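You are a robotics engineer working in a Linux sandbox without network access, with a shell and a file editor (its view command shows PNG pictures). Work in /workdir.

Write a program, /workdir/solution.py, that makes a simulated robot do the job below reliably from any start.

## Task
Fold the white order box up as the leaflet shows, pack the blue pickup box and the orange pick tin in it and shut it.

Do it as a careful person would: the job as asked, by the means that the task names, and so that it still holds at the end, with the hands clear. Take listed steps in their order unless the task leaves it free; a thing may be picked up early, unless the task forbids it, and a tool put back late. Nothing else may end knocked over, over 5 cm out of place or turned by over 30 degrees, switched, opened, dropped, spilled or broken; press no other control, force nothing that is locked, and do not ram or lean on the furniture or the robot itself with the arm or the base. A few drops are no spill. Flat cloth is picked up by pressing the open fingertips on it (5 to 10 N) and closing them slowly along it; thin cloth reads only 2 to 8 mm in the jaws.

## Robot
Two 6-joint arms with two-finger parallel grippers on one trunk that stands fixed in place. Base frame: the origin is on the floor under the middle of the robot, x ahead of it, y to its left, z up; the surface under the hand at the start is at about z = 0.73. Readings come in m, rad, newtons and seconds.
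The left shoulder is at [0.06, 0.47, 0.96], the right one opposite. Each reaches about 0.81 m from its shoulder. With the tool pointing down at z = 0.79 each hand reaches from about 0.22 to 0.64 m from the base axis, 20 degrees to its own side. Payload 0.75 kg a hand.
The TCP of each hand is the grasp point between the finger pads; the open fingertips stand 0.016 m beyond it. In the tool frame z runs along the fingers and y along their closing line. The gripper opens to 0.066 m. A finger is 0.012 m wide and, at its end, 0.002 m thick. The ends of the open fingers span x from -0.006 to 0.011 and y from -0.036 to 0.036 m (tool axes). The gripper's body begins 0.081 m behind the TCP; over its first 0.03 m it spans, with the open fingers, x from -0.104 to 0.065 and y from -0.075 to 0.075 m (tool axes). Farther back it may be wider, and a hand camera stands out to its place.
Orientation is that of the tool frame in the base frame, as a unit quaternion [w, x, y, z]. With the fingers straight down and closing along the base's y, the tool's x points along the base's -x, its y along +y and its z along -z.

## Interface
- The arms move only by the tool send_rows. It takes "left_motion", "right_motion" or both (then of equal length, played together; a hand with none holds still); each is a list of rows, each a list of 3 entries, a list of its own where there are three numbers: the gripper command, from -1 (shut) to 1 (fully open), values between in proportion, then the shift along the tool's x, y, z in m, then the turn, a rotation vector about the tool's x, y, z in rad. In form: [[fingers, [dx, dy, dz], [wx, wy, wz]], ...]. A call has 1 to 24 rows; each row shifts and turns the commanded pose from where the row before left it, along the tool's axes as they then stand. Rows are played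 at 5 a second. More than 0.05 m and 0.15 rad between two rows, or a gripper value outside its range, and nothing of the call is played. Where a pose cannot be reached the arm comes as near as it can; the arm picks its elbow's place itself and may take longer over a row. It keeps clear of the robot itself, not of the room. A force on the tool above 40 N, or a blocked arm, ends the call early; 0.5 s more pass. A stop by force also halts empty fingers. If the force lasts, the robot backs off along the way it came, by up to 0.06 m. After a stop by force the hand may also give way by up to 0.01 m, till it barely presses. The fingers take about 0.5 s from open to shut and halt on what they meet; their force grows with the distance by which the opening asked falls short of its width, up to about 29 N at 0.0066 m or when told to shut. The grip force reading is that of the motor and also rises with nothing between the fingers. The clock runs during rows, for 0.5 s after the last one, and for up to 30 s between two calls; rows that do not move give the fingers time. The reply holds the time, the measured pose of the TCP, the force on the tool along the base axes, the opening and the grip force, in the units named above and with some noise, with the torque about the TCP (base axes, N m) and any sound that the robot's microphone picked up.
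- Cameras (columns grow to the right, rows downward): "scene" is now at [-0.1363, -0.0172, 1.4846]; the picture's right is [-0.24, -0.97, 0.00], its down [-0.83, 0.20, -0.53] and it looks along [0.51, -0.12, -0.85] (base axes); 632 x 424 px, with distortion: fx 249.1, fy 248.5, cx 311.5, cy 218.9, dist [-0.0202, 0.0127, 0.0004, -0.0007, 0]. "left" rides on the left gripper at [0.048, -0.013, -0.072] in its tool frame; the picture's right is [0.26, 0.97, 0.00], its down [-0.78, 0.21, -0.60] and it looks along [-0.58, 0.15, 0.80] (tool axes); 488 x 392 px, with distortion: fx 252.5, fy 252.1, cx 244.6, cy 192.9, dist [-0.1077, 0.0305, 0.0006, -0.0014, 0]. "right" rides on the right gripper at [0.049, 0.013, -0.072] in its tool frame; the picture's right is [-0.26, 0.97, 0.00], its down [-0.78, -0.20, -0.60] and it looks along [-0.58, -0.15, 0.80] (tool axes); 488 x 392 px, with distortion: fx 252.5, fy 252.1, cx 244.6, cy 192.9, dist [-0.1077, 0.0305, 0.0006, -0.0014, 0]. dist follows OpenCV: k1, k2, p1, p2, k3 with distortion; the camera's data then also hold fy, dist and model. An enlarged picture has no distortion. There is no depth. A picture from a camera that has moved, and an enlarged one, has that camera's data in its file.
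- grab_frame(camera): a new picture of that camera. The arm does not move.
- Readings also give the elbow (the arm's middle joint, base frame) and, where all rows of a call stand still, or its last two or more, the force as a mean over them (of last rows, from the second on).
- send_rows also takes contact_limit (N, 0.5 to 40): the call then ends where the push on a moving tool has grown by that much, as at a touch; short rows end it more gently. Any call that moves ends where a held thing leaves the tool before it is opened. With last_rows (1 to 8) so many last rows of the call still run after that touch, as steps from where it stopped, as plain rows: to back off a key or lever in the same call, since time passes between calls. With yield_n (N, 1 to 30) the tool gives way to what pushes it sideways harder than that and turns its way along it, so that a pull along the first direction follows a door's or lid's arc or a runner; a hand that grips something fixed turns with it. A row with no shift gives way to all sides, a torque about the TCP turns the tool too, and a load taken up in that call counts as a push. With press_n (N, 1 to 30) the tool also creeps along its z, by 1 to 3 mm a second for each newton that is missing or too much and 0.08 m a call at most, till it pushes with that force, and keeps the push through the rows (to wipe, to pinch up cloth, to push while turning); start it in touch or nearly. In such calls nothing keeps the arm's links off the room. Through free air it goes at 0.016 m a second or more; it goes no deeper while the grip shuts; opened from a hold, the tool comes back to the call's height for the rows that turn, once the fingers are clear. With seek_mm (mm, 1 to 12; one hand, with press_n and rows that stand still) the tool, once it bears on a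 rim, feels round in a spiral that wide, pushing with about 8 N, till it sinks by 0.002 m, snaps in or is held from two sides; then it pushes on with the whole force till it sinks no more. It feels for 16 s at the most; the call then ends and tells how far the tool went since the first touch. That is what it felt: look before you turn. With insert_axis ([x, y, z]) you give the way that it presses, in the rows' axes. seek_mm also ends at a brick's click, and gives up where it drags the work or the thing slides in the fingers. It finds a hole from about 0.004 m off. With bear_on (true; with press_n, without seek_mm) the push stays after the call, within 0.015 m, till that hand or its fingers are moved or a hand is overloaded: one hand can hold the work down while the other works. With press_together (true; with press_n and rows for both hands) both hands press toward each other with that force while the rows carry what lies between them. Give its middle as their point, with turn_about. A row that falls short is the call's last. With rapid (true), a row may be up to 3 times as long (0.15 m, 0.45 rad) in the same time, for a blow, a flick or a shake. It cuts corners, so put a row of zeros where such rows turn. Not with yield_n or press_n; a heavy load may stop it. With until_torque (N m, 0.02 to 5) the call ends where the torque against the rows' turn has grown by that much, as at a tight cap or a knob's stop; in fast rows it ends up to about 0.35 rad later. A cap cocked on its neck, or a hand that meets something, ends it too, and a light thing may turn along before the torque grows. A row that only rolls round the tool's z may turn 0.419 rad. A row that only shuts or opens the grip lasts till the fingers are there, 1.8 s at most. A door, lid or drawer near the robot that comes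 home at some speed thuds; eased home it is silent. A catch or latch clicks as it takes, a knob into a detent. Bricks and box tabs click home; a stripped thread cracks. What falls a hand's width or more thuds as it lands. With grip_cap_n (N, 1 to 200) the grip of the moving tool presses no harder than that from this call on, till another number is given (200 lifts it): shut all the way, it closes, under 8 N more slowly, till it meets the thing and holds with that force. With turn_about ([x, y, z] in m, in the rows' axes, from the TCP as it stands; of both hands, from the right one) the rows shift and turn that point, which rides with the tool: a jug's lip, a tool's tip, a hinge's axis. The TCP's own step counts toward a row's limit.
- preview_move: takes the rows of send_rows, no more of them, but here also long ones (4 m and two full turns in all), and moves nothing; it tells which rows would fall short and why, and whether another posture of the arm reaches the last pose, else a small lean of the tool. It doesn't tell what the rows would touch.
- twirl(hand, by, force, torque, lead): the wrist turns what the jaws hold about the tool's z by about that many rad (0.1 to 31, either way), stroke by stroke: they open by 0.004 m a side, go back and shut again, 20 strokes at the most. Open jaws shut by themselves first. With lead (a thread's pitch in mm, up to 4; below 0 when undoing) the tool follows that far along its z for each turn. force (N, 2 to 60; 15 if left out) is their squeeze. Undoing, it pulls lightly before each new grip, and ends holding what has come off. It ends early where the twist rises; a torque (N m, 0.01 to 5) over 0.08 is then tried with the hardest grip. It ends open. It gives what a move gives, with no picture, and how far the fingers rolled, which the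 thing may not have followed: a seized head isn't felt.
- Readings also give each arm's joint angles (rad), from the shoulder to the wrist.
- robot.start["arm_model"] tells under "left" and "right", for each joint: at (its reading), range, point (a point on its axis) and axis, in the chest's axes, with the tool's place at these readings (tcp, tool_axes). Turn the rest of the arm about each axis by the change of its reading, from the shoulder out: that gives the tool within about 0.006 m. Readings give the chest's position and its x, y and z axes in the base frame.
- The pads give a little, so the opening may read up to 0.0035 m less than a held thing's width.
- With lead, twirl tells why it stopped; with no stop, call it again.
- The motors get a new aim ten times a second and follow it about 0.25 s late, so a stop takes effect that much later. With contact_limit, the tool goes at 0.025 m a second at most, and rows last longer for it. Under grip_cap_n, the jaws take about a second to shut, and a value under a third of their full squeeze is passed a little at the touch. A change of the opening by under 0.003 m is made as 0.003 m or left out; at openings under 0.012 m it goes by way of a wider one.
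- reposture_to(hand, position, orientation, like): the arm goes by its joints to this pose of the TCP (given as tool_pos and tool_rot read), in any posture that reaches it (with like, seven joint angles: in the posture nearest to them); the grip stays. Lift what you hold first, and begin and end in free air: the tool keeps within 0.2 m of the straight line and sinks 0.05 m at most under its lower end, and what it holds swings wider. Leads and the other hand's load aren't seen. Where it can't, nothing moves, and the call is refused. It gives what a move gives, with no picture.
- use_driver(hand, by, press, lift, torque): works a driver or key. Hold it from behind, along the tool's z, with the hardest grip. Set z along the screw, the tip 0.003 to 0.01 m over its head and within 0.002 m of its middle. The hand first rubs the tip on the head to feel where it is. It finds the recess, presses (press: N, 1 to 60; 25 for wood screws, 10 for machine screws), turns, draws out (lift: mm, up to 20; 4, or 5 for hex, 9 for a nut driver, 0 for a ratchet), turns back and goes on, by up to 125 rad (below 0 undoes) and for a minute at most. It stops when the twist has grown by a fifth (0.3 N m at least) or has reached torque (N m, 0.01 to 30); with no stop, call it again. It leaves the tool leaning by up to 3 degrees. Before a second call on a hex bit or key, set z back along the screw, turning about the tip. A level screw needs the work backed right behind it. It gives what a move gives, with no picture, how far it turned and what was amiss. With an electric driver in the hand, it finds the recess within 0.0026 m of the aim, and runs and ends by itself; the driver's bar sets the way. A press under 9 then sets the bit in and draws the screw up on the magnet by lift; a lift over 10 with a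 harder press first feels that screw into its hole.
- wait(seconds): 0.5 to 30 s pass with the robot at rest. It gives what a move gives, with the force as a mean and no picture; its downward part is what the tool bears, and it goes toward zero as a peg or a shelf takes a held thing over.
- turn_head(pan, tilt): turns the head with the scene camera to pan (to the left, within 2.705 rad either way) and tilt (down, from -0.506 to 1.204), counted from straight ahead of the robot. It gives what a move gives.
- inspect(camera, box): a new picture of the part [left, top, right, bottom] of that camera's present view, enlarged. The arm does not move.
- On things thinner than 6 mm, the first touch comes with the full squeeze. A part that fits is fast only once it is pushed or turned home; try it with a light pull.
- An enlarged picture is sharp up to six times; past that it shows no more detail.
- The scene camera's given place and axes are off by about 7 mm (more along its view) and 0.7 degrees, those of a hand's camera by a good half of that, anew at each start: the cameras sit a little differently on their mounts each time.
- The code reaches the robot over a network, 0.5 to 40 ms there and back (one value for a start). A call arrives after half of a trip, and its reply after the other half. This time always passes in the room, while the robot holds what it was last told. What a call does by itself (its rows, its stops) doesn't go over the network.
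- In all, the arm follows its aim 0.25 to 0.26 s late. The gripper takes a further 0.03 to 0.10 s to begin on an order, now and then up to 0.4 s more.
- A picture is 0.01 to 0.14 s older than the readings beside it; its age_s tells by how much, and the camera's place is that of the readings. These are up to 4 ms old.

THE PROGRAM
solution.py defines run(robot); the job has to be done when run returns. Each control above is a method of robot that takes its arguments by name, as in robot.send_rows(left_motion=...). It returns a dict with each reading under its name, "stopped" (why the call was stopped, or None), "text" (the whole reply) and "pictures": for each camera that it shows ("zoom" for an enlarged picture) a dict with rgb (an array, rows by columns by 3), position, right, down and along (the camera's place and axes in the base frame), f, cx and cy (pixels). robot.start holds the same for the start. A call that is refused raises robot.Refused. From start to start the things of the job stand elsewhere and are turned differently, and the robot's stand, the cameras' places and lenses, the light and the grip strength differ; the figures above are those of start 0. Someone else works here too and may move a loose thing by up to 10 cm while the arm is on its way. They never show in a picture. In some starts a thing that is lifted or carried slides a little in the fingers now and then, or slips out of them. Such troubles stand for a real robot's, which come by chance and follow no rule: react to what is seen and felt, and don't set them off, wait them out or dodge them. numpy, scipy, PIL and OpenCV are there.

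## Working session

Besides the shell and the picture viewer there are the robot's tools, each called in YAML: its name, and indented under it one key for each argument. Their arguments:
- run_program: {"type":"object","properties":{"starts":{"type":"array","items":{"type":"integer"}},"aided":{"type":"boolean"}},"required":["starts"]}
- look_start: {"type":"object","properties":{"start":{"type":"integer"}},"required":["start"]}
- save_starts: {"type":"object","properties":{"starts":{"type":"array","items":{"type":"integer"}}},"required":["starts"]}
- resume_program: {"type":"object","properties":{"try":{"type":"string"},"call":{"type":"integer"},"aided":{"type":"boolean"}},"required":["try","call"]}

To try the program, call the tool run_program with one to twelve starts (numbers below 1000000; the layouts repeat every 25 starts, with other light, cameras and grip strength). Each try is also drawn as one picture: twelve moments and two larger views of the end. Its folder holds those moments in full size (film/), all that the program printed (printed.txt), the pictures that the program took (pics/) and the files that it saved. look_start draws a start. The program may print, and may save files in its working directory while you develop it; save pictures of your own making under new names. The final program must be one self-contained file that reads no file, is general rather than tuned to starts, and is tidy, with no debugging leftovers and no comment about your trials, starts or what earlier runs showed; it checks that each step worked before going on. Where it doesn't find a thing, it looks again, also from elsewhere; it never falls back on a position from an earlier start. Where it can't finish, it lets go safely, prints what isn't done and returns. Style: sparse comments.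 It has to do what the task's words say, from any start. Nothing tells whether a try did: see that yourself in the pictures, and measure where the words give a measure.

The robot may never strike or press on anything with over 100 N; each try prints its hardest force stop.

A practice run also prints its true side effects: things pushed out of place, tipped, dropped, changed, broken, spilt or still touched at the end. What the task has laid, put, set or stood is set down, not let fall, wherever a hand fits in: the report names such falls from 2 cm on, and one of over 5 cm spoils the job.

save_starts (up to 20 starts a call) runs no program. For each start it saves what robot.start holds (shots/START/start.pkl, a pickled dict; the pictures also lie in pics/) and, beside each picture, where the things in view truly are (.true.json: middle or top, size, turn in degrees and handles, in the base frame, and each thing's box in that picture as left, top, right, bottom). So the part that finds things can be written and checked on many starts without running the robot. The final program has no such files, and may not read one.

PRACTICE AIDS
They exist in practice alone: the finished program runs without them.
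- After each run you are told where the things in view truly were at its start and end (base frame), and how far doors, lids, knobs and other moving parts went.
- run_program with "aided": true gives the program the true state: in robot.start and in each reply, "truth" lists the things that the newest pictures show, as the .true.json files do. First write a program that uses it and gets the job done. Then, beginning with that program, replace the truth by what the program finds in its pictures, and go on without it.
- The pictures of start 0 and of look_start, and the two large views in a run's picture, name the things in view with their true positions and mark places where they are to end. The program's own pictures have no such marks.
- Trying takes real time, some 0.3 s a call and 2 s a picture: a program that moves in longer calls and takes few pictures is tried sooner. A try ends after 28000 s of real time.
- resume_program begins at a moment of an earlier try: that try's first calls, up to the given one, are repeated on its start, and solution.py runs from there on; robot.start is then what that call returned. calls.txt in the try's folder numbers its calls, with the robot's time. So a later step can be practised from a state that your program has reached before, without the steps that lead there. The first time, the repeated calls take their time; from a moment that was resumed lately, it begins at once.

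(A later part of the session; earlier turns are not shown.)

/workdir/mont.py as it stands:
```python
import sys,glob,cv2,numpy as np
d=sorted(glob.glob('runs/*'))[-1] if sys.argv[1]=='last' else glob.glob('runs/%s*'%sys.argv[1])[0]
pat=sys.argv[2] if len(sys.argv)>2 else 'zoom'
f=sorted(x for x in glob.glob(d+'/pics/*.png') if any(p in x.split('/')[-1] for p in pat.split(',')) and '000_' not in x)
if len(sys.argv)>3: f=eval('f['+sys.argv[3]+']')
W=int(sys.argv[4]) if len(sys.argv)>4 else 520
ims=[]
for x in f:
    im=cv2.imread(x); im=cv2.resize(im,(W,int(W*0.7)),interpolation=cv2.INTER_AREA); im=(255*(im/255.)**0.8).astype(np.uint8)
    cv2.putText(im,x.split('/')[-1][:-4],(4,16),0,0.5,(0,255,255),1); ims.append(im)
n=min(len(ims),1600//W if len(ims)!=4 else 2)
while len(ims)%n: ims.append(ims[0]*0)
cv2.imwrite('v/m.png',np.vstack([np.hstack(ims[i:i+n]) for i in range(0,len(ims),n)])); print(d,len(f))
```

run_program:
  starts: [10]
  aided: true

```text
start 10: the program ran to its end; ended at 26 s after 61 calls; force stops 0; side effects: wj box is still touched; wj box right side is still touched; picture: runs/032_start10/film.png
truly, at the start (base frame, m): white order box middle [0.447, 0.113, 0.731], turned 2.0 degrees; blue pickup box middle [0.499, -0.257, 0.749], turned -179.0 degrees; white order box inside top [0.447, 0.115, 0.733], turned 2.0 degrees; orange pick tin middle [0.501, -0.17, 0.747], turned 173.0 degrees; white order box left side middle [0.33, 0.109, 0.731], turned to 0.0 degrees (shut 90.0, open 0.0); white order box inner wall middle [0.453, -0.065, 0.731], turned to 0.0 degrees (shut 90.0, open 0.0); order board middle [0.5, -0.215, 0.734], turned 178.0 degrees; white order box wall top middle [0.452, -0.037, 0.731], turned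 to -0.0 degrees (shut 90.0, open 0.0); white order box left front ear middle [0.335, -0.013, 0.731], turned to -0.0 degrees (shut 90.0, open 0.0); white order box left back ear middle [0.326, 0.23, 0.731], turned to 0.0 degrees (shut 90.0, open 0.0); white order box front wall middle [0.451, -0.009, 0.731], turned to -0.0 degrees (shut 90.0, open 0.0); white order box back wall middle [0.443, 0.235, 0.731], turned to -0.0 degrees (shut 90.0, open 0.0); white order box right front ear middle [0.568, -0.005, 0.731], turned to -0.0 degrees (shut 90.0, open 0.0); white order box left lid wing middle [0.332, 0.351, 0.731], turned to 0.0 degrees (shut 90.0, open 0.0); white order box right side middle [0.564, 0.117, 0.731], turned to 0.0 degrees (shut 90.0, open 0.0); white order box lid middle [0.438, 0.351, 0.731], turned to 0.0 degrees (shut 90.0, open 0.0)
truly, at the end (base frame, m): white order box middle [0.406, 0.106, 0.732], turned 3.0 degrees; blue pickup box middle [0.499, -0.257, 0.749], turned -179.0 degrees; white order box inside top [0.406, 0.107, 0.733], turned 3.0 degrees; orange pick tin middle [0.501, -0.17, 0.747], turned 173.0 degrees; white order box right side middle [0.522, 0.111, 0.738], turned to 14.3 degrees (shut 90.0, open 0.0); white order box left side middle [0.289, 0.1, 0.732], turned to 0.0 degrees (shut 90.0, open 0.0); white order box right back ear middle [0.516, 0.232, 0.738], turned to 0.0 degrees (shut 90.0, open 0.0); white order box front wall middle [0.411, -0.016, 0.732], turned to 0.0 degrees (shut 90.0, open 0.0); white order box left front ear middle [0.295, -0.022, 0.732], turned to 0.0 degrees (shut 90.0, open 0.0); white order box wall top middle [0.412, -0.044, 0.732], turned to -0.0 degrees (shut 90.0, open 0.0); white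 order box back wall middle [0.401, 0.227, 0.732], turned to 0.0 degrees (shut 90.0, open 0.0); white order box inner wall middle [0.414, -0.072, 0.732], turned to 0.0 degrees (shut 90.0, open 0.0); white order box left back ear middle [0.284, 0.222, 0.732], turned to 0.0 degrees (shut 90.0, open 0.0); white order box right lid wing middle [0.502, 0.352, 0.732], turned to 0.0 degrees (shut 90.0, open 0.0); order box leaflet middle [0.756, 0.132, 0.863], turned -100.0 degrees; white order box lid middle [0.395, 0.344, 0.732], turned to -0.0 degrees (shut 90.0, open 0.0)
truly, parts that move: white order box left side turns from 90 (shut) to 0 (open) degrees: 0 at the start, 0 to 0 on the way, 0 at the end; white order box inner wall turns from 90 (shut) to 0 (open) degrees: 0 at the start, 0 to 0 on the way, 0 at the end; white order box wall top turns from 90 (shut) to 0 (open) degrees: -0 at the start, -0 to -0 on the way, -0 at the end; white order box left front ear turns from 90 (shut) to 0 (open) degrees: -0 at the start, -0 to -0 on the way, 0 at the end; white order box left back ear turns from 90 (shut) to 0 (open) degrees: 0 at the start, 0 to 0 on the way, 0 at the end; white order box front wall turns from 90 (shut) to 0 (open) degrees: -0 at the start, -0 to -0 on the way, 0 at the end; white order box back wall turns from 90 (shut) to 0 (open) degrees: -0 at the start, -0 to -0 on the way, 0 at the end; white order box right front ear turns from 90 (shut) to 0 (open) degrees: -0 at the start, -0 to -0 on the way, 0 at the end
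down 0.0 [58.7 -1. ] F[-1.5  1.3 -5.3] [0.409 0.107] 0.733 1
slide -0.0 [48.9 -1. ] F[ -7.8  -2.8 -11.4] [0.409 0.107] 0.733 1
3 0.2 [47.9  0.2] F[-7.6 -1.9 -0.7] [0.407 0.107] 0.733 1
6 0.8 [47.4  0.8] F[-6.  -3.7 -3.6] [0.407 0.107] 0.733 2
8 3.5 [47.1  3.1] F[-8.3 -1.2  0.1] [0.407 0.107] 0.733 2
10 5.2 [47.   4.6] F[-8.7 -1.3  0.7] [0.407 0.107] 0.733 2
12 6.5 [46.9  5.7] F[-8.5 -1.8 -0.5] [0.407 0.107] 0.733 2
14 8.3 [46.6  7.2] F[-8.7 -1.5  0.2] [0.407 0.107] 0.733 2
16 9.1 [46.3  8. ] F[-8.  -2.3 -1.1] [0.406 0.107] 0.733 2
18 11.4 [45.8  9.9] F[-9.1 -1.1  1.4] [0.406 0.107] 0.733 2
20 13.3 [45.  11.4] F[-7.7 -2.3 -0.1] [0.406 0.107] 0.733 2
22 14.3 [44.3 12.3] F[-7.5 -2.9 -0.9] [0.406 0.107] 0.733 2
```

```bash
cd /workdir && python mont.py last zoom 0:12 400
```

```text
runs/032_start10 12
```

View /workdir/v/m.png

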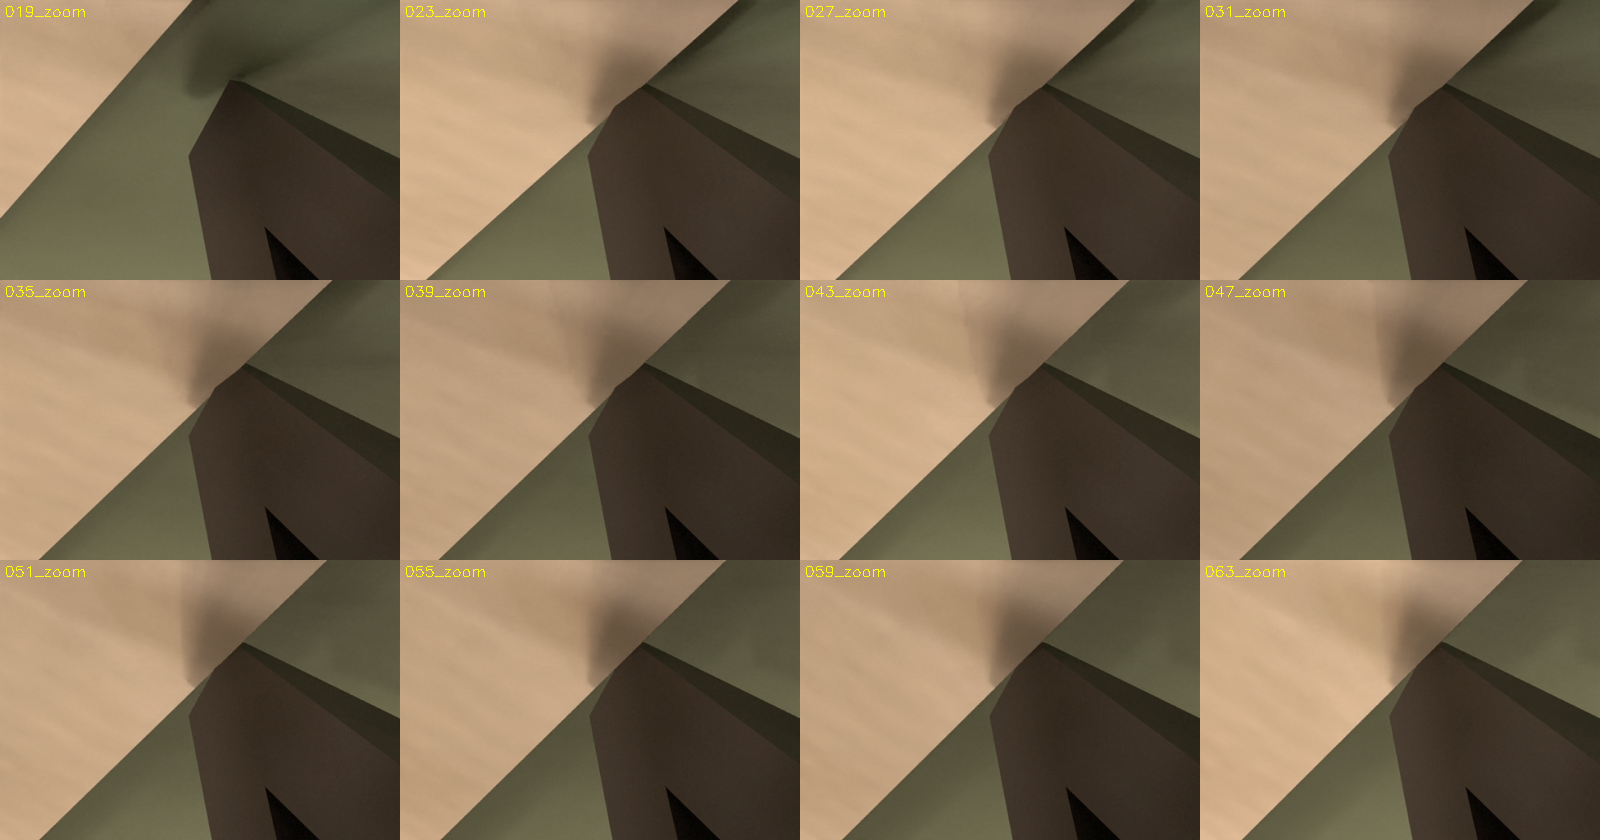

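```bash
cd /workdir; ls dev; wc -l dev/*.py
```

```text
a2.py
a3.py
a4.py
a5.py
aid.py
base.py
e1.py
e2.py
e3.py
e4.py
e5.py
e6.py
e7.py
e8.py
f1.py
fold.py
fold_old.py
g1.py
g2.py
g3.py
id1.py
id2.py
job.py
kin.py
lib.py
   18 dev/a2.py
   10 dev/a3.py
   18 dev/a4.py
   22 dev/a5.py
   22 dev/aid.py
  139 dev/base.py
   14 dev/e1.py
   27 dev/e2.py
   37 dev/e3.py
   14 dev/e4.py
   26 dev/e5.py
   31 dev/e6.py
   27 dev/e7.py
   24 dev/e8.py
   20 dev/f1.py
   88 dev/fold.py
  126 dev/fold_old.py
   27 dev/g1.py
   43 dev/g2.py
   25 dev/g3.py
   28 dev/id1.py
   17 dev/id2.py
   13 dev/job.py
   24 dev/kin.py
  214 dev/lib.py
 1054 total
```

```bash
cd /workdir; cat dev/lib.py
```

```text
import numpy as np
import cv2
from scipy.spatial.transform import Rotation as Rot

X, Y, Z = np.eye(3)
DEG = np.pi / 180
TABLE = 0.73
TIP = 0.016
JAWS = 0.066
KP = np.array([77, 210, 190, 38, 60, 15])
EFFORT = np.array([3, 3, 3, 0.8, 1.2, 0.3])
LOW = np.array([-3.05, -1.81, 0.04, -3.05, -1.83, -3.05])
HIGH = np.array([3.05, 1.22, 3.10, 3.05, 2.19, 3.05])
UPPER, FORE, HAND, CRANK = 0.3058, 0.3, 0.216, 0.196
FLANGE = np.array([[0, 0, 1.0], [0, 1, 0], [-1, 0, 0]])
HULL = np.array([[x, y, z] for xs, y0, zs in (((-22, 22), 75, (-97, -124)), ((48, 65), 22, (-86, -108)),
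                                              ((-50, -104), 30, (-121, -156)), ((-35, 35), 35, (-216, -250)))
                 for x in xs for y in (-y0, y0) for z in zs]) / 1000


class Failed(Exception):
    pass


def unit(v):
    return np.asarray(v, float) / np.linalg.norm(v)


def rotv(v):
    return cv2.Rodrigues(np.asarray(v, float))[0]


def logr(R):
    return Rot.from_matrix(R).as_rotvec()


def frame(z, y):
    z = unit(z)
    y = unit(y - np.dot(y, z) * z)
    return np.column_stack([np.cross(y, z), y, z])


class Pose:
    """Point between the fingertips, tool axes, jaw opening, and the push wanted at a point of the tool."""

    def __init__(self, p, R, w=JAWS, F=(0, 0, 0), at=(0, 0, 0)):
        self.p, self.R, self.w = np.array(p, float), R, w
        self.F, self.at = np.array(F, float), np.array(at, float)

    def but(self, **changes):
        return Pose(**{**vars(self), **changes})

    def up(self, height):
        return self.but(p=self.p + height * Z, F=(0, 0, 0))

    def back(self, way):
        return self.but(p=self.p - way * self.R[:, 2], F=(0, 0, 0))

    def toward(self, other, t):
        mix = lambda a, b: a + (b - a) * t
        return Pose(mix(self.p, other.p), self.R @ rotv(logr(self.R.T @ other.R) * t), mix(self.w, other.w),
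                    mix(self.F, other.F), mix(self.at, other.at))


class Arm:
    def __init__(self, name, start):
        self.name = name
        self.side = 1 if name == 'left' else -1
        self.shoulder = np.array([0.06, 0.47 * self.side, 0.96])
        self.trim = np.array([0, -0.004, -0.001, 0.007, -0.002, -0.003])
        self.q = np.zeros(6)
        self.read(start)
        self.settle(self.opening)

    def read(self, reply):
        get = lambda key: np.array(reply[f'{self.name}_{key}'])
        self.R = Rot.from_quat(np.roll(get('tool_rot'), -1)).as_matrix()
        self.tip = get('tool_pos') + TIP * self.R[:, 2]
        self.force, self.torque = get('wrist_force'), get('torque')
        self.opening, self.squeeze = float(get('opening')), float(get('grasp_force'))
        q = self.ik(self.tip, self.R)[0]
        self.went, self.q = np.clip((q - self.q) / 0.006, -1, 1), q

    def settle(self, w):
        """The commanded pose is the measured one."""
        self.cmd = self.aim = Pose(self.tip, self.R, w)
        self.qa, self.easy, self.band = self.q, self.q, np.zeros(6)
        self.slack, self.run, self.load, self.bias = np.zeros((4, 6))

    def fk(self, q):
        R, p, axes, points = np.eye(3), self.shoulder, [], []
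        links = (0 * X, UPPER * (X * np.sin(CRANK) + Z * np.cos(CRANK)), 0 * X, FORE * X, 0 * X, HAND * X)
        for axis, angle, link in zip((Z, Y, Y, X, Y, X), q - [0, 0, np.pi / 2, 0, 0, 0], links):
            axes.append(R @ axis)
            points.append(p)
            R = R @ rotv(axis * angle)
            p = p + R @ link
        return p, R @ FLANGE, np.vstack([np.cross(axes, p - np.array(points)).T, np.array(axes).T])

    def ik(self, p, R):
        d = p - HAND * R[:, 2] - self.shoulder
        reach = np.linalg.norm(d)
        far = np.clip(reach, 0.05, UPPER + FORE - 1e-4)
        yaw, rise = np.arctan2(d[1], d[0]), np.arcsin(d[2] / reach)
        corner = lambda a, b: np.arccos((a * a + far * far - b * b) / (2 * a * far))
        shoulder, slope = np.pi / 2 - rise - corner(UPPER, FORE) - CRANK, corner(FORE, UPPER) - rise
        M = (rotv(Z * yaw) @ rotv(Y * slope)).T @ R @ FLANGE.T
        return np.array([yaw, shoulder, slope + np.pi / 2 - shoulder, np.arctan2(M[1, 0], -M[2, 0]),
                         np.arccos(np.clip(M[0, 0], -1, 1)), np.arctan2(M[0, 1], M[0, 2])]), reach

    def room(self, poses):
        """How comfortably the arm gets through these poses: under 0 it doesn't, 1 is ample."""
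        worst, before = 1.0, None
        for pose in poses:
            q, reach = self.ik(pose.p, pose.R)
            hull = pose.p + HULL @ pose.R.T
            plate = np.maximum(hull[:, 0] - 0.2, hull[:, 2] - 0.84).min()
            worst = min(worst, (0.592 - reach) / 0.05, (reach - 0.17) / 0.05, (np.minimum(q - LOW, HIGH - q).min() - 0.05) / 0.3,
                        (q[4] - 0.25) / 0.4, plate / 0.02, -1 if before is not None and np.abs(q - before).max() > 2.5 else 1)
            before = q
        return worst

    def row(self, pose):
        """One row to the pose, with what the soft joints need on top for their friction and for the push."""
        q, reach = self.ik(pose.p, pose.R)
        far = reach - 0.45
        band = np.array([4.2, 11 + 28 * far, 5.2, 1.5, 1.5, 2]) / 1000
        sag = np.array([0, -55 * far, 44 * far + 220 * far ** 2, 0, 0, 0]) / 1000
        load = self.fk(q)[2].T @ np.r_[pose.F, np.cross(pose.R @ pose.at, pose.F)] / KP
        self.slack = np.clip(self.slack + (q - self.qa + load - self.load) / 0.002, -1, 1)
        self.run = np.where(self.run * (q - self.qa) < 0, 0, self.run) + q - self.qa
        self.qa, self.load, self.aim, self.band = q, load, pose, band
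        self.easy = q + band * self.slack + load + self.bias
        was, self.cmd = self.cmd, Pose(*self.fk(q + band * self.slack + sag + self.trim + load + self.bias)[:2])
        shift = was.R.T @ (self.cmd.back(TIP).p - was.back(TIP).p)
        return [float(np.clip(2 * pose.w / JAWS - 1, -1, 1)), shift.tolist(), logr(was.R.T @ self.cmd.R).tolist()]

    def push(self):
        """The force that the tool puts on the work, from how far the joints are held back; smooth joints count most."""
        J = self.fk(self.q)[2]
        J = J[:3] + np.cross(J[3:].T, self.R @ self.aim.at).T
        doubt = KP * (0.004 + self.band * (1 - np.abs(self.went)))
        return np.linalg.lstsq(J.T / doubt[:, None], KP * (self.easy - self.q - self.band * self.went) / doubt, rcond=None)[0]

    def learn(self):
        moved = np.abs(self.run) > 0.012
        change = 0.6 * (moved | (np.arange(6) > 2)) * np.clip(self.qa - self.q, -0.015, 0.015)
        self.trim, self.easy = self.trim + change, self.easy - change
        self.qa = self.q

    def route(self, goal, height):
        """Over to the goal by the joints, with the fingertips at least this high."""
        ends = [e.up(max(0, height - e.p[2])) for e in (self.aim, goal)]
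        qs = [self.ik(e.p, e.R)[0] for e in ends]
        count = int(max(np.abs(qs[1] - qs[0]).max() / 0.12, np.linalg.norm(ends[1].p - ends[0].p) / 0.036)) + 1
        way = []
        for t in np.linspace(0, 1, count + 1):
            pose = Pose(*self.fk(qs[0] + (qs[1] - qs[0]) * t)[:2], ends[0].toward(ends[1], t).w)
            way.append(pose.up(max(0, height - pose.p[2])))
        return way + [goal]


class Motion:
    def __init__(self, robot):
        self.robot = robot
        self.left, self.right = self.arms = [Arm(name, robot.start) for name in ('left', 'right')]

    def take(self, reply):
        for arm in self.arms:
            arm.read(reply)
        self.reply = reply
        return reply

    def move(self, ways, step=0.038, turn=0.125, free=False, **options):
        rows = {}
        for arm, way in ways.items():
            rows[arm], a = [], arm.aim
            for b in way:
                count = int(np.ceil(max(np.linalg.norm(b.p - a.p) / step, np.linalg.norm(logr(a.R.T @ b.R)) / turn,
                                        np.linalg.norm(b.F - a.F) / 4, 1) - 1e-6))
                rows[arm] += [a.toward(b, (i + 1) / count) for i in range(count)]
                a = b
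        length = max(map(len, rows.values()))
        for first in range(0, length, 24):
            call = {arm.name + '_motion': [arm.row(poses[min(i, len(poses) - 1)]) for i in range(first, min(first + 24, length))]
                    for arm, poses in rows.items()}
            text = self.robot.preview_move(**call)['text']
            if 'would fall short' in text:
                raise Failed(text)
            reply = self.take(self.robot.send_rows(**call, **options))
            if reply['stopped']:
                print('STOP', reply['stopped'])
                for arm in ways:
                    arm.settle(arm.aim.w)
                return False
        if free:
            for arm in ways:
                arm.learn()
        return True

    def track(self, ways, chunk=2, **options):
        """Follow the ways in short calls, leaning harder where the work holds a hand back."""
        for first in range(0, max(map(len, ways.values())), chunk):
            if not self.move({arm: way[first:first + chunk] or way[-1:] for arm, way in ways.items()}, **options):
                return False
            for arm in ways:
                arm.bias = np.clip(arm.bias + 0.6 * (arm.qa - arm.q), -EFFORT / KP, EFFORT / KP)
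            yield first

    def go(self, arm, *way, **options):
        return self.move({arm: way}, **options)

    def travel(self, arm, goal, height=TABLE + 0.085):
        return self.go(arm, *arm.route(goal, height), goal, free=True)
```

```bash
cd /workdir; cat dev/fold.py dev/aid.py dev/job.py dev/g3.py; cat mk.sh mock.py
```

```text
MM = 0.001
# name: middle of the crease, way out from it, width, length (mm, box frame)
FLAPS = {'left side': ((-91.5, 0), (-1, 0), 50.3, 190), 'right side': ((91.5, 0), (1, 0), 50.3, 190),
         'lid flap': ((0, 328), (0, 1), 42, 166), 'front wall': ((0, -98.3), (0, -1), 103.7, 183)}


def sin(degrees):
    return np.sin(degrees * DEG)


def cos(degrees):
    return np.cos(degrees * DEG)


def moment(angle, rest=0.0):
    """What a crease of 190 mm takes to hold at this angle (N mm)."""
    return 230 * np.clip((angle - rest) / (rest * 2 / 3 + 13.5), 0, 1)


class Box:
    def __init__(self, c, yaw, angles=None):
        self.c, self.yaw, self.B = np.array([c[0], c[1], TABLE]), yaw, rotv(Z * yaw)
        self.angles = dict(angles or {})

    def at(self, u, v, z=0.0):
        return self.c + self.B @ np.array([u, v, z]) * MM


class Crease:
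    """A crease that lies on the table, and a hand set to it that leans toward its shoulder."""

    def __init__(self, box, name, arm, along=0.0, lean=30):
        (u, v), out, self.width, self.length = FLAPS[name]
        self.n = box.B @ np.array([*out, 0.0])
        self.a = np.cross(Z, self.n)
        self.a *= np.sign(self.a @ (arm.shoulder - box.at(u, v)))
        self.o = box.at(u, v) + self.a * along * MM
        self.flip = np.sign(np.cross(Z, self.n) @ self.a)
        self.lean, self.corner = lean, 5 * sin(lean)

    def tip(self, out, z, w, push=(0, 0), tilt=12):
        """The outer fingertip so far outside the crease and above the table; a tilt raises the inner one."""
        across = cos(tilt) * self.n - sin(tilt) * Z
        back = cos(self.lean) * (cos(tilt) * Z + sin(tilt) * self.n) + sin(self.lean) * self.a
        p = self.o + (self.n * out + Z * (z + self.corner)) * MM - across * w / 2
        return Pose(p, frame(-back, self.flip * across), w, push[0] * self.n + push[1] * Z, self.flip * Y * w / 2)

    def bend(self, angle, depth, w, rest=0.0, squeeze=0.0, tilt=12):
        """The finger holds the flap at this angle, its tip so far past the flap's edge."""
        along, normal = np.array([cos(angle), sin(angle)]), np.array([-sin(angle), cos(angle)])
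        slope = min(tilt + 5, 90 - angle)
        tip = self.width * along - 1.5 * normal + [0, 1.5] - depth * np.array([sin(slope), cos(slope)])
        lever = self.width - depth * (slope < tilt + 5)
        push = moment(angle, rest) * self.length / 190 / lever * normal - squeeze * along
        return self.tip(tip[0], max(tip[1], 0), w, push, tilt)

    def anchor(self, arm):
        """Take the crease's place from where the fingertip has met the work."""
        at = arm.aim.at
        self.o = self.o + arm.tip + arm.R @ at - arm.aim.p - arm.aim.R @ at

    def felt(self, arm):
        """Where the outer fingertip is: outside the crease and above the table."""
        d = (arm.tip + arm.R @ (self.flip * Y) * arm.opening / 2 - self.o) / MM
        return np.array([d @ self.n, d[2] - self.corner])


class Folder(Motion):
    def finger(self, arm, p, least=0, reach=0.565):
        """Shut fingers set on a point, leaning toward their shoulder as far as the reach asks."""
        out = unit((p - arm.shoulder) * [1, 1, 0])
        for lean in np.arange(least, 60, 2) * DEG:
            z = out * np.sin(lean) - Z * np.cos(lean)
            if np.linalg.norm(p - HAND * z - arm.shoulder) < reach:
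                break
        return Pose(p + Z * 0.005 * np.sin(lean), frame(z, np.cross(Z, out)), 0.0)

    def shift(self, box, goal, spots):
        """Slide the blank to the goal under two fingers."""
        stages = [Box(box.c + (goal.c - box.c) * t, box.yaw + (goal.yaw - box.yaw) * t) for t in np.linspace(0, 1, 4)]
        ways = {}
        for arm, choice in zip(self.arms, spots):
            tracks = [[self.finger(arm, b.at(u, v, 3)) for b in stages] for u, v in choice]
            ways[arm] = max(tracks, key=lambda way: min(arm.room(way), 0.3))
        self.move({arm: arm.route(way[0].up(0.015), TABLE + 0.1) for arm, way in ways.items()}, free=True)
        self.move({arm: [way[0]] + [p.but(F=-9 * Z) for p in way + way[-1:] * 2] + [way[-1], way[-1].up(0.015)]
                   for arm, way in ways.items()}, step=0.012)
        self.move({arm: [way[-1].up(0.08)] for arm, way in ways.items()})
np.set_printoptions(precision=3, suppress=True, linewidth=200)
def sync(m, arm, up=0.0):
    p = arm.tip - TIP * arm.R[:, 2] + Z * up; R = arm.R
    m.take(m.robot.reposture_to(hand=arm.name, position=p.tolist(), orientation=np.roll(Rot.from_matrix(R).as_quat(), 1).tolist()))
    arm.settle(arm.opening); arm.cmd = Pose(p + TIP * R[:, 2], R)
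class Truth:
    def __init__(s, m):
        s.m = m; s.T = {}; take = m.take; s.add(m.robot.start)
        def t(r): s.add(r); return take(r)
        m.take = t
    def add(s, r):
        for t in r.get('truth', []): s.T[t['name'].replace('white order box ', '')] = t
    def look(s, cam='scene'):
        r = s.m.robot.grab_frame(camera=cam); s.add(r); return s.pose()
    def pose(s):
        c = np.array(s.T['inside']['top']); c[2] = TABLE
        l = np.array(s.T['back wall']['pivot']) - np.array(s.T['front wall']['pivot'])
        return c, rotv(Z * np.arctan2(-l[0], l[1]))
    def __getitem__(s, k): return s.T[k]['now'] if k in s.T else None
    def say(s, a, tag, *parts):
        c, B = s.pose()
        print(tag, *[s[p] for p in parts], f"w{a.opening*1000:.1f}/{a.squeeze}", 'M', (B.T @ a.torque).round(1), 'F', (B.T @ a.force).round(0).astype(int), 'e', (1000 * B.T @ (a.tip - a.aim.p)).round(0).astype(int), s.T['inside']['top'], round(np.degrees(logr(B)[2])))
class Job(Folder):
    def __init__(s, robot):
        super().__init__(robot); s.T = Truth(s)
    def look(s, cam='scene'):
        c, B = s.T.look(cam); s.z = s.T.T['inside']['top'][2]
        return Box(c, logr(B)[2], {k: v['now'] for k, v in s.T.T.items() if 'now' in v})
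    def park(s, arm):
        s.travel(arm, s.finger(arm, np.array([0.33, -0.33 if arm is s.right else 0.47, 0.93])), 0.86)
    def zoom(s, box, v=0, size=150):
        pic = s.robot.start['pictures'].get('scene') or s.scene
        d = box.at(0, v, 20) - pic['position']; z = d @ pic['along']
        x, y = pic['cx'] + pic['f'] * (d @ pic['right']) / z, pic['cy'] + pic['f'] * (d @ pic['down']) / z
        s.T.add(s.robot.inspect(camera='scene', box=[int(x - size / 2), int(y - size / 3), int(x + size / 2), int(y + size / 3)]))
def side(j, name, arm, other, u):
    box = j.look()
    c = Crease(box, name, arm, 20)
    pic = j.robot.grab_frame(camera=arm.name)['pictures'][arm.name]
    W, w = 50.3, 0.05
    d = arm.tip + arm.R @ (c.flip * Y) * w / 2 - pic['position']; z = d @ pic['along']
    x, y = pic['cx'] + pic['f'] * (d @ pic['right']) / z, pic['cy'] + pic['f'] * (d @ pic['down']) / z
    def say(tag):
        b = j.look(); F = arm.push()
        j.robot.inspect(camera=arm.name, box=[int(x - 45), int(y - 35), int(x + 45), int(y + 30)])
        print(tag, f"{b.angles[name]} {c.felt(arm).round(1)} F{np.round([F @ c.n, F @ c.a, F[2]], 1)}", b.c[:2], j.z, round(b.yaw / DEG))
    hold = j.finger(other, box.at(u, 20 * other.side, 3), 22)
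    def both(way, **k): return j.move({arm: way, other: [hold.but(F=-18 * Z - 0.6 * p.F * [1, 1, 0]) for p in way]}, **k)
    j.move({arm: arm.route(c.tip(W + 8, 30, w), TABLE + 0.09), other: other.route(hold.up(0.03), TABLE + 0.09)}, free=True)
    j.move({arm: [c.tip(W + 8, 12, w)], other: [hold.up(0.012)]}, free=True, step=0.008)
    j.move({arm: [c.tip(W + 8, 0, w), c.tip(W + 8, 0, w, (0, -5))], other: [hold, hold.but(F=-18 * Z)]}, step=0.005); say('down')
    both([c.tip(W + 4, 0, w, (-3, -4)), c.tip(W, 0, w, (-6, -4)), c.tip(W, 0, w, (-10, -4))]); say('slide')
    c.anchor(arm)
    for t in (3, 6, 8, 10, 12, 14, 16, 18, 20, 22):
        both([c.tip(W * cos(t), W * sin(t), w, (-10, 0))]); say(t)
        if c.felt(arm)[0] < 25: break
def run(robot):
    j = Job(robot); box = j.look()
    j.shift(box, Box((0.40, 0.11), 0), ([(0, 230), (30, 170), (40, 120)], [(0, -170), (-40, -170), (0, -125)]))
    side(j, 'right side', j.left, j.right, -45)
cat dev/lib.py dev/fold.py dev/aid.py dev/job.py "$@" > solution.py
import sys,pickle,json,runpy,copy,numpy as np
sys.path.insert(0,'dev'); import lib
class Mock:
    class Refused(Exception): pass
    def __init__(s,n):
        s.start=pickle.load(open(f'shots/{n}/start.pkl','rb')); T={}
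        for c in ['scene','left','right']:
            for x in json.load(open(f'shots/{n}/pics/000_{c}.true.json'))['things']: T[x['name']]=x
        s.start['truth']=list(T.values()); s.r=copy.deepcopy(s.start); s.A={h:lib.Arm(h,s.start) for h in('left','right')}; s.n=0
        for a in s.A.values(): a.c=(a.tip-0.016*a.R[:,2],a.R)
    def send_rows(s,**kw):
        s.n+=1
        for h,a in s.A.items():
            p,R=a.c
            for g,d,w in kw.get(h+'_motion',[]):
                if np.linalg.norm(d)>0.05 or np.linalg.norm(w)>0.15: print('TOOFAR',h,s.n,np.round(d,3),np.round(w,3))
                p=p+R@d; R=R@lib.rotv(w); s.r[h+'_opening']=(g+1)*0.033
                if a.room([lib.Pose(p+0.016*R[:,2],R)])<-0.3: print('UNREACH',h,s.n,p.round(3))
            a.c=(p,R); s.r[h+'_tool_pos']=list(p); s.r[h+'_tool_rot']=list(np.roll(lib.Rot.from_matrix(R).as_quat(),1))
        return copy.copy(s.r)
    def preview_move(s,**kw): return {"text":"ok"}
    def __getattr__(s,k):
        def f(**kw):
            r=copy.copy(s.r); r['pictures']=dict(r['pictures'],zoom=r['pictures']['scene']); return r
        return f
Mock.dummy=1
runpy.run_path('solution.py')['run'](Mock(int(sys.argv[1])))
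```

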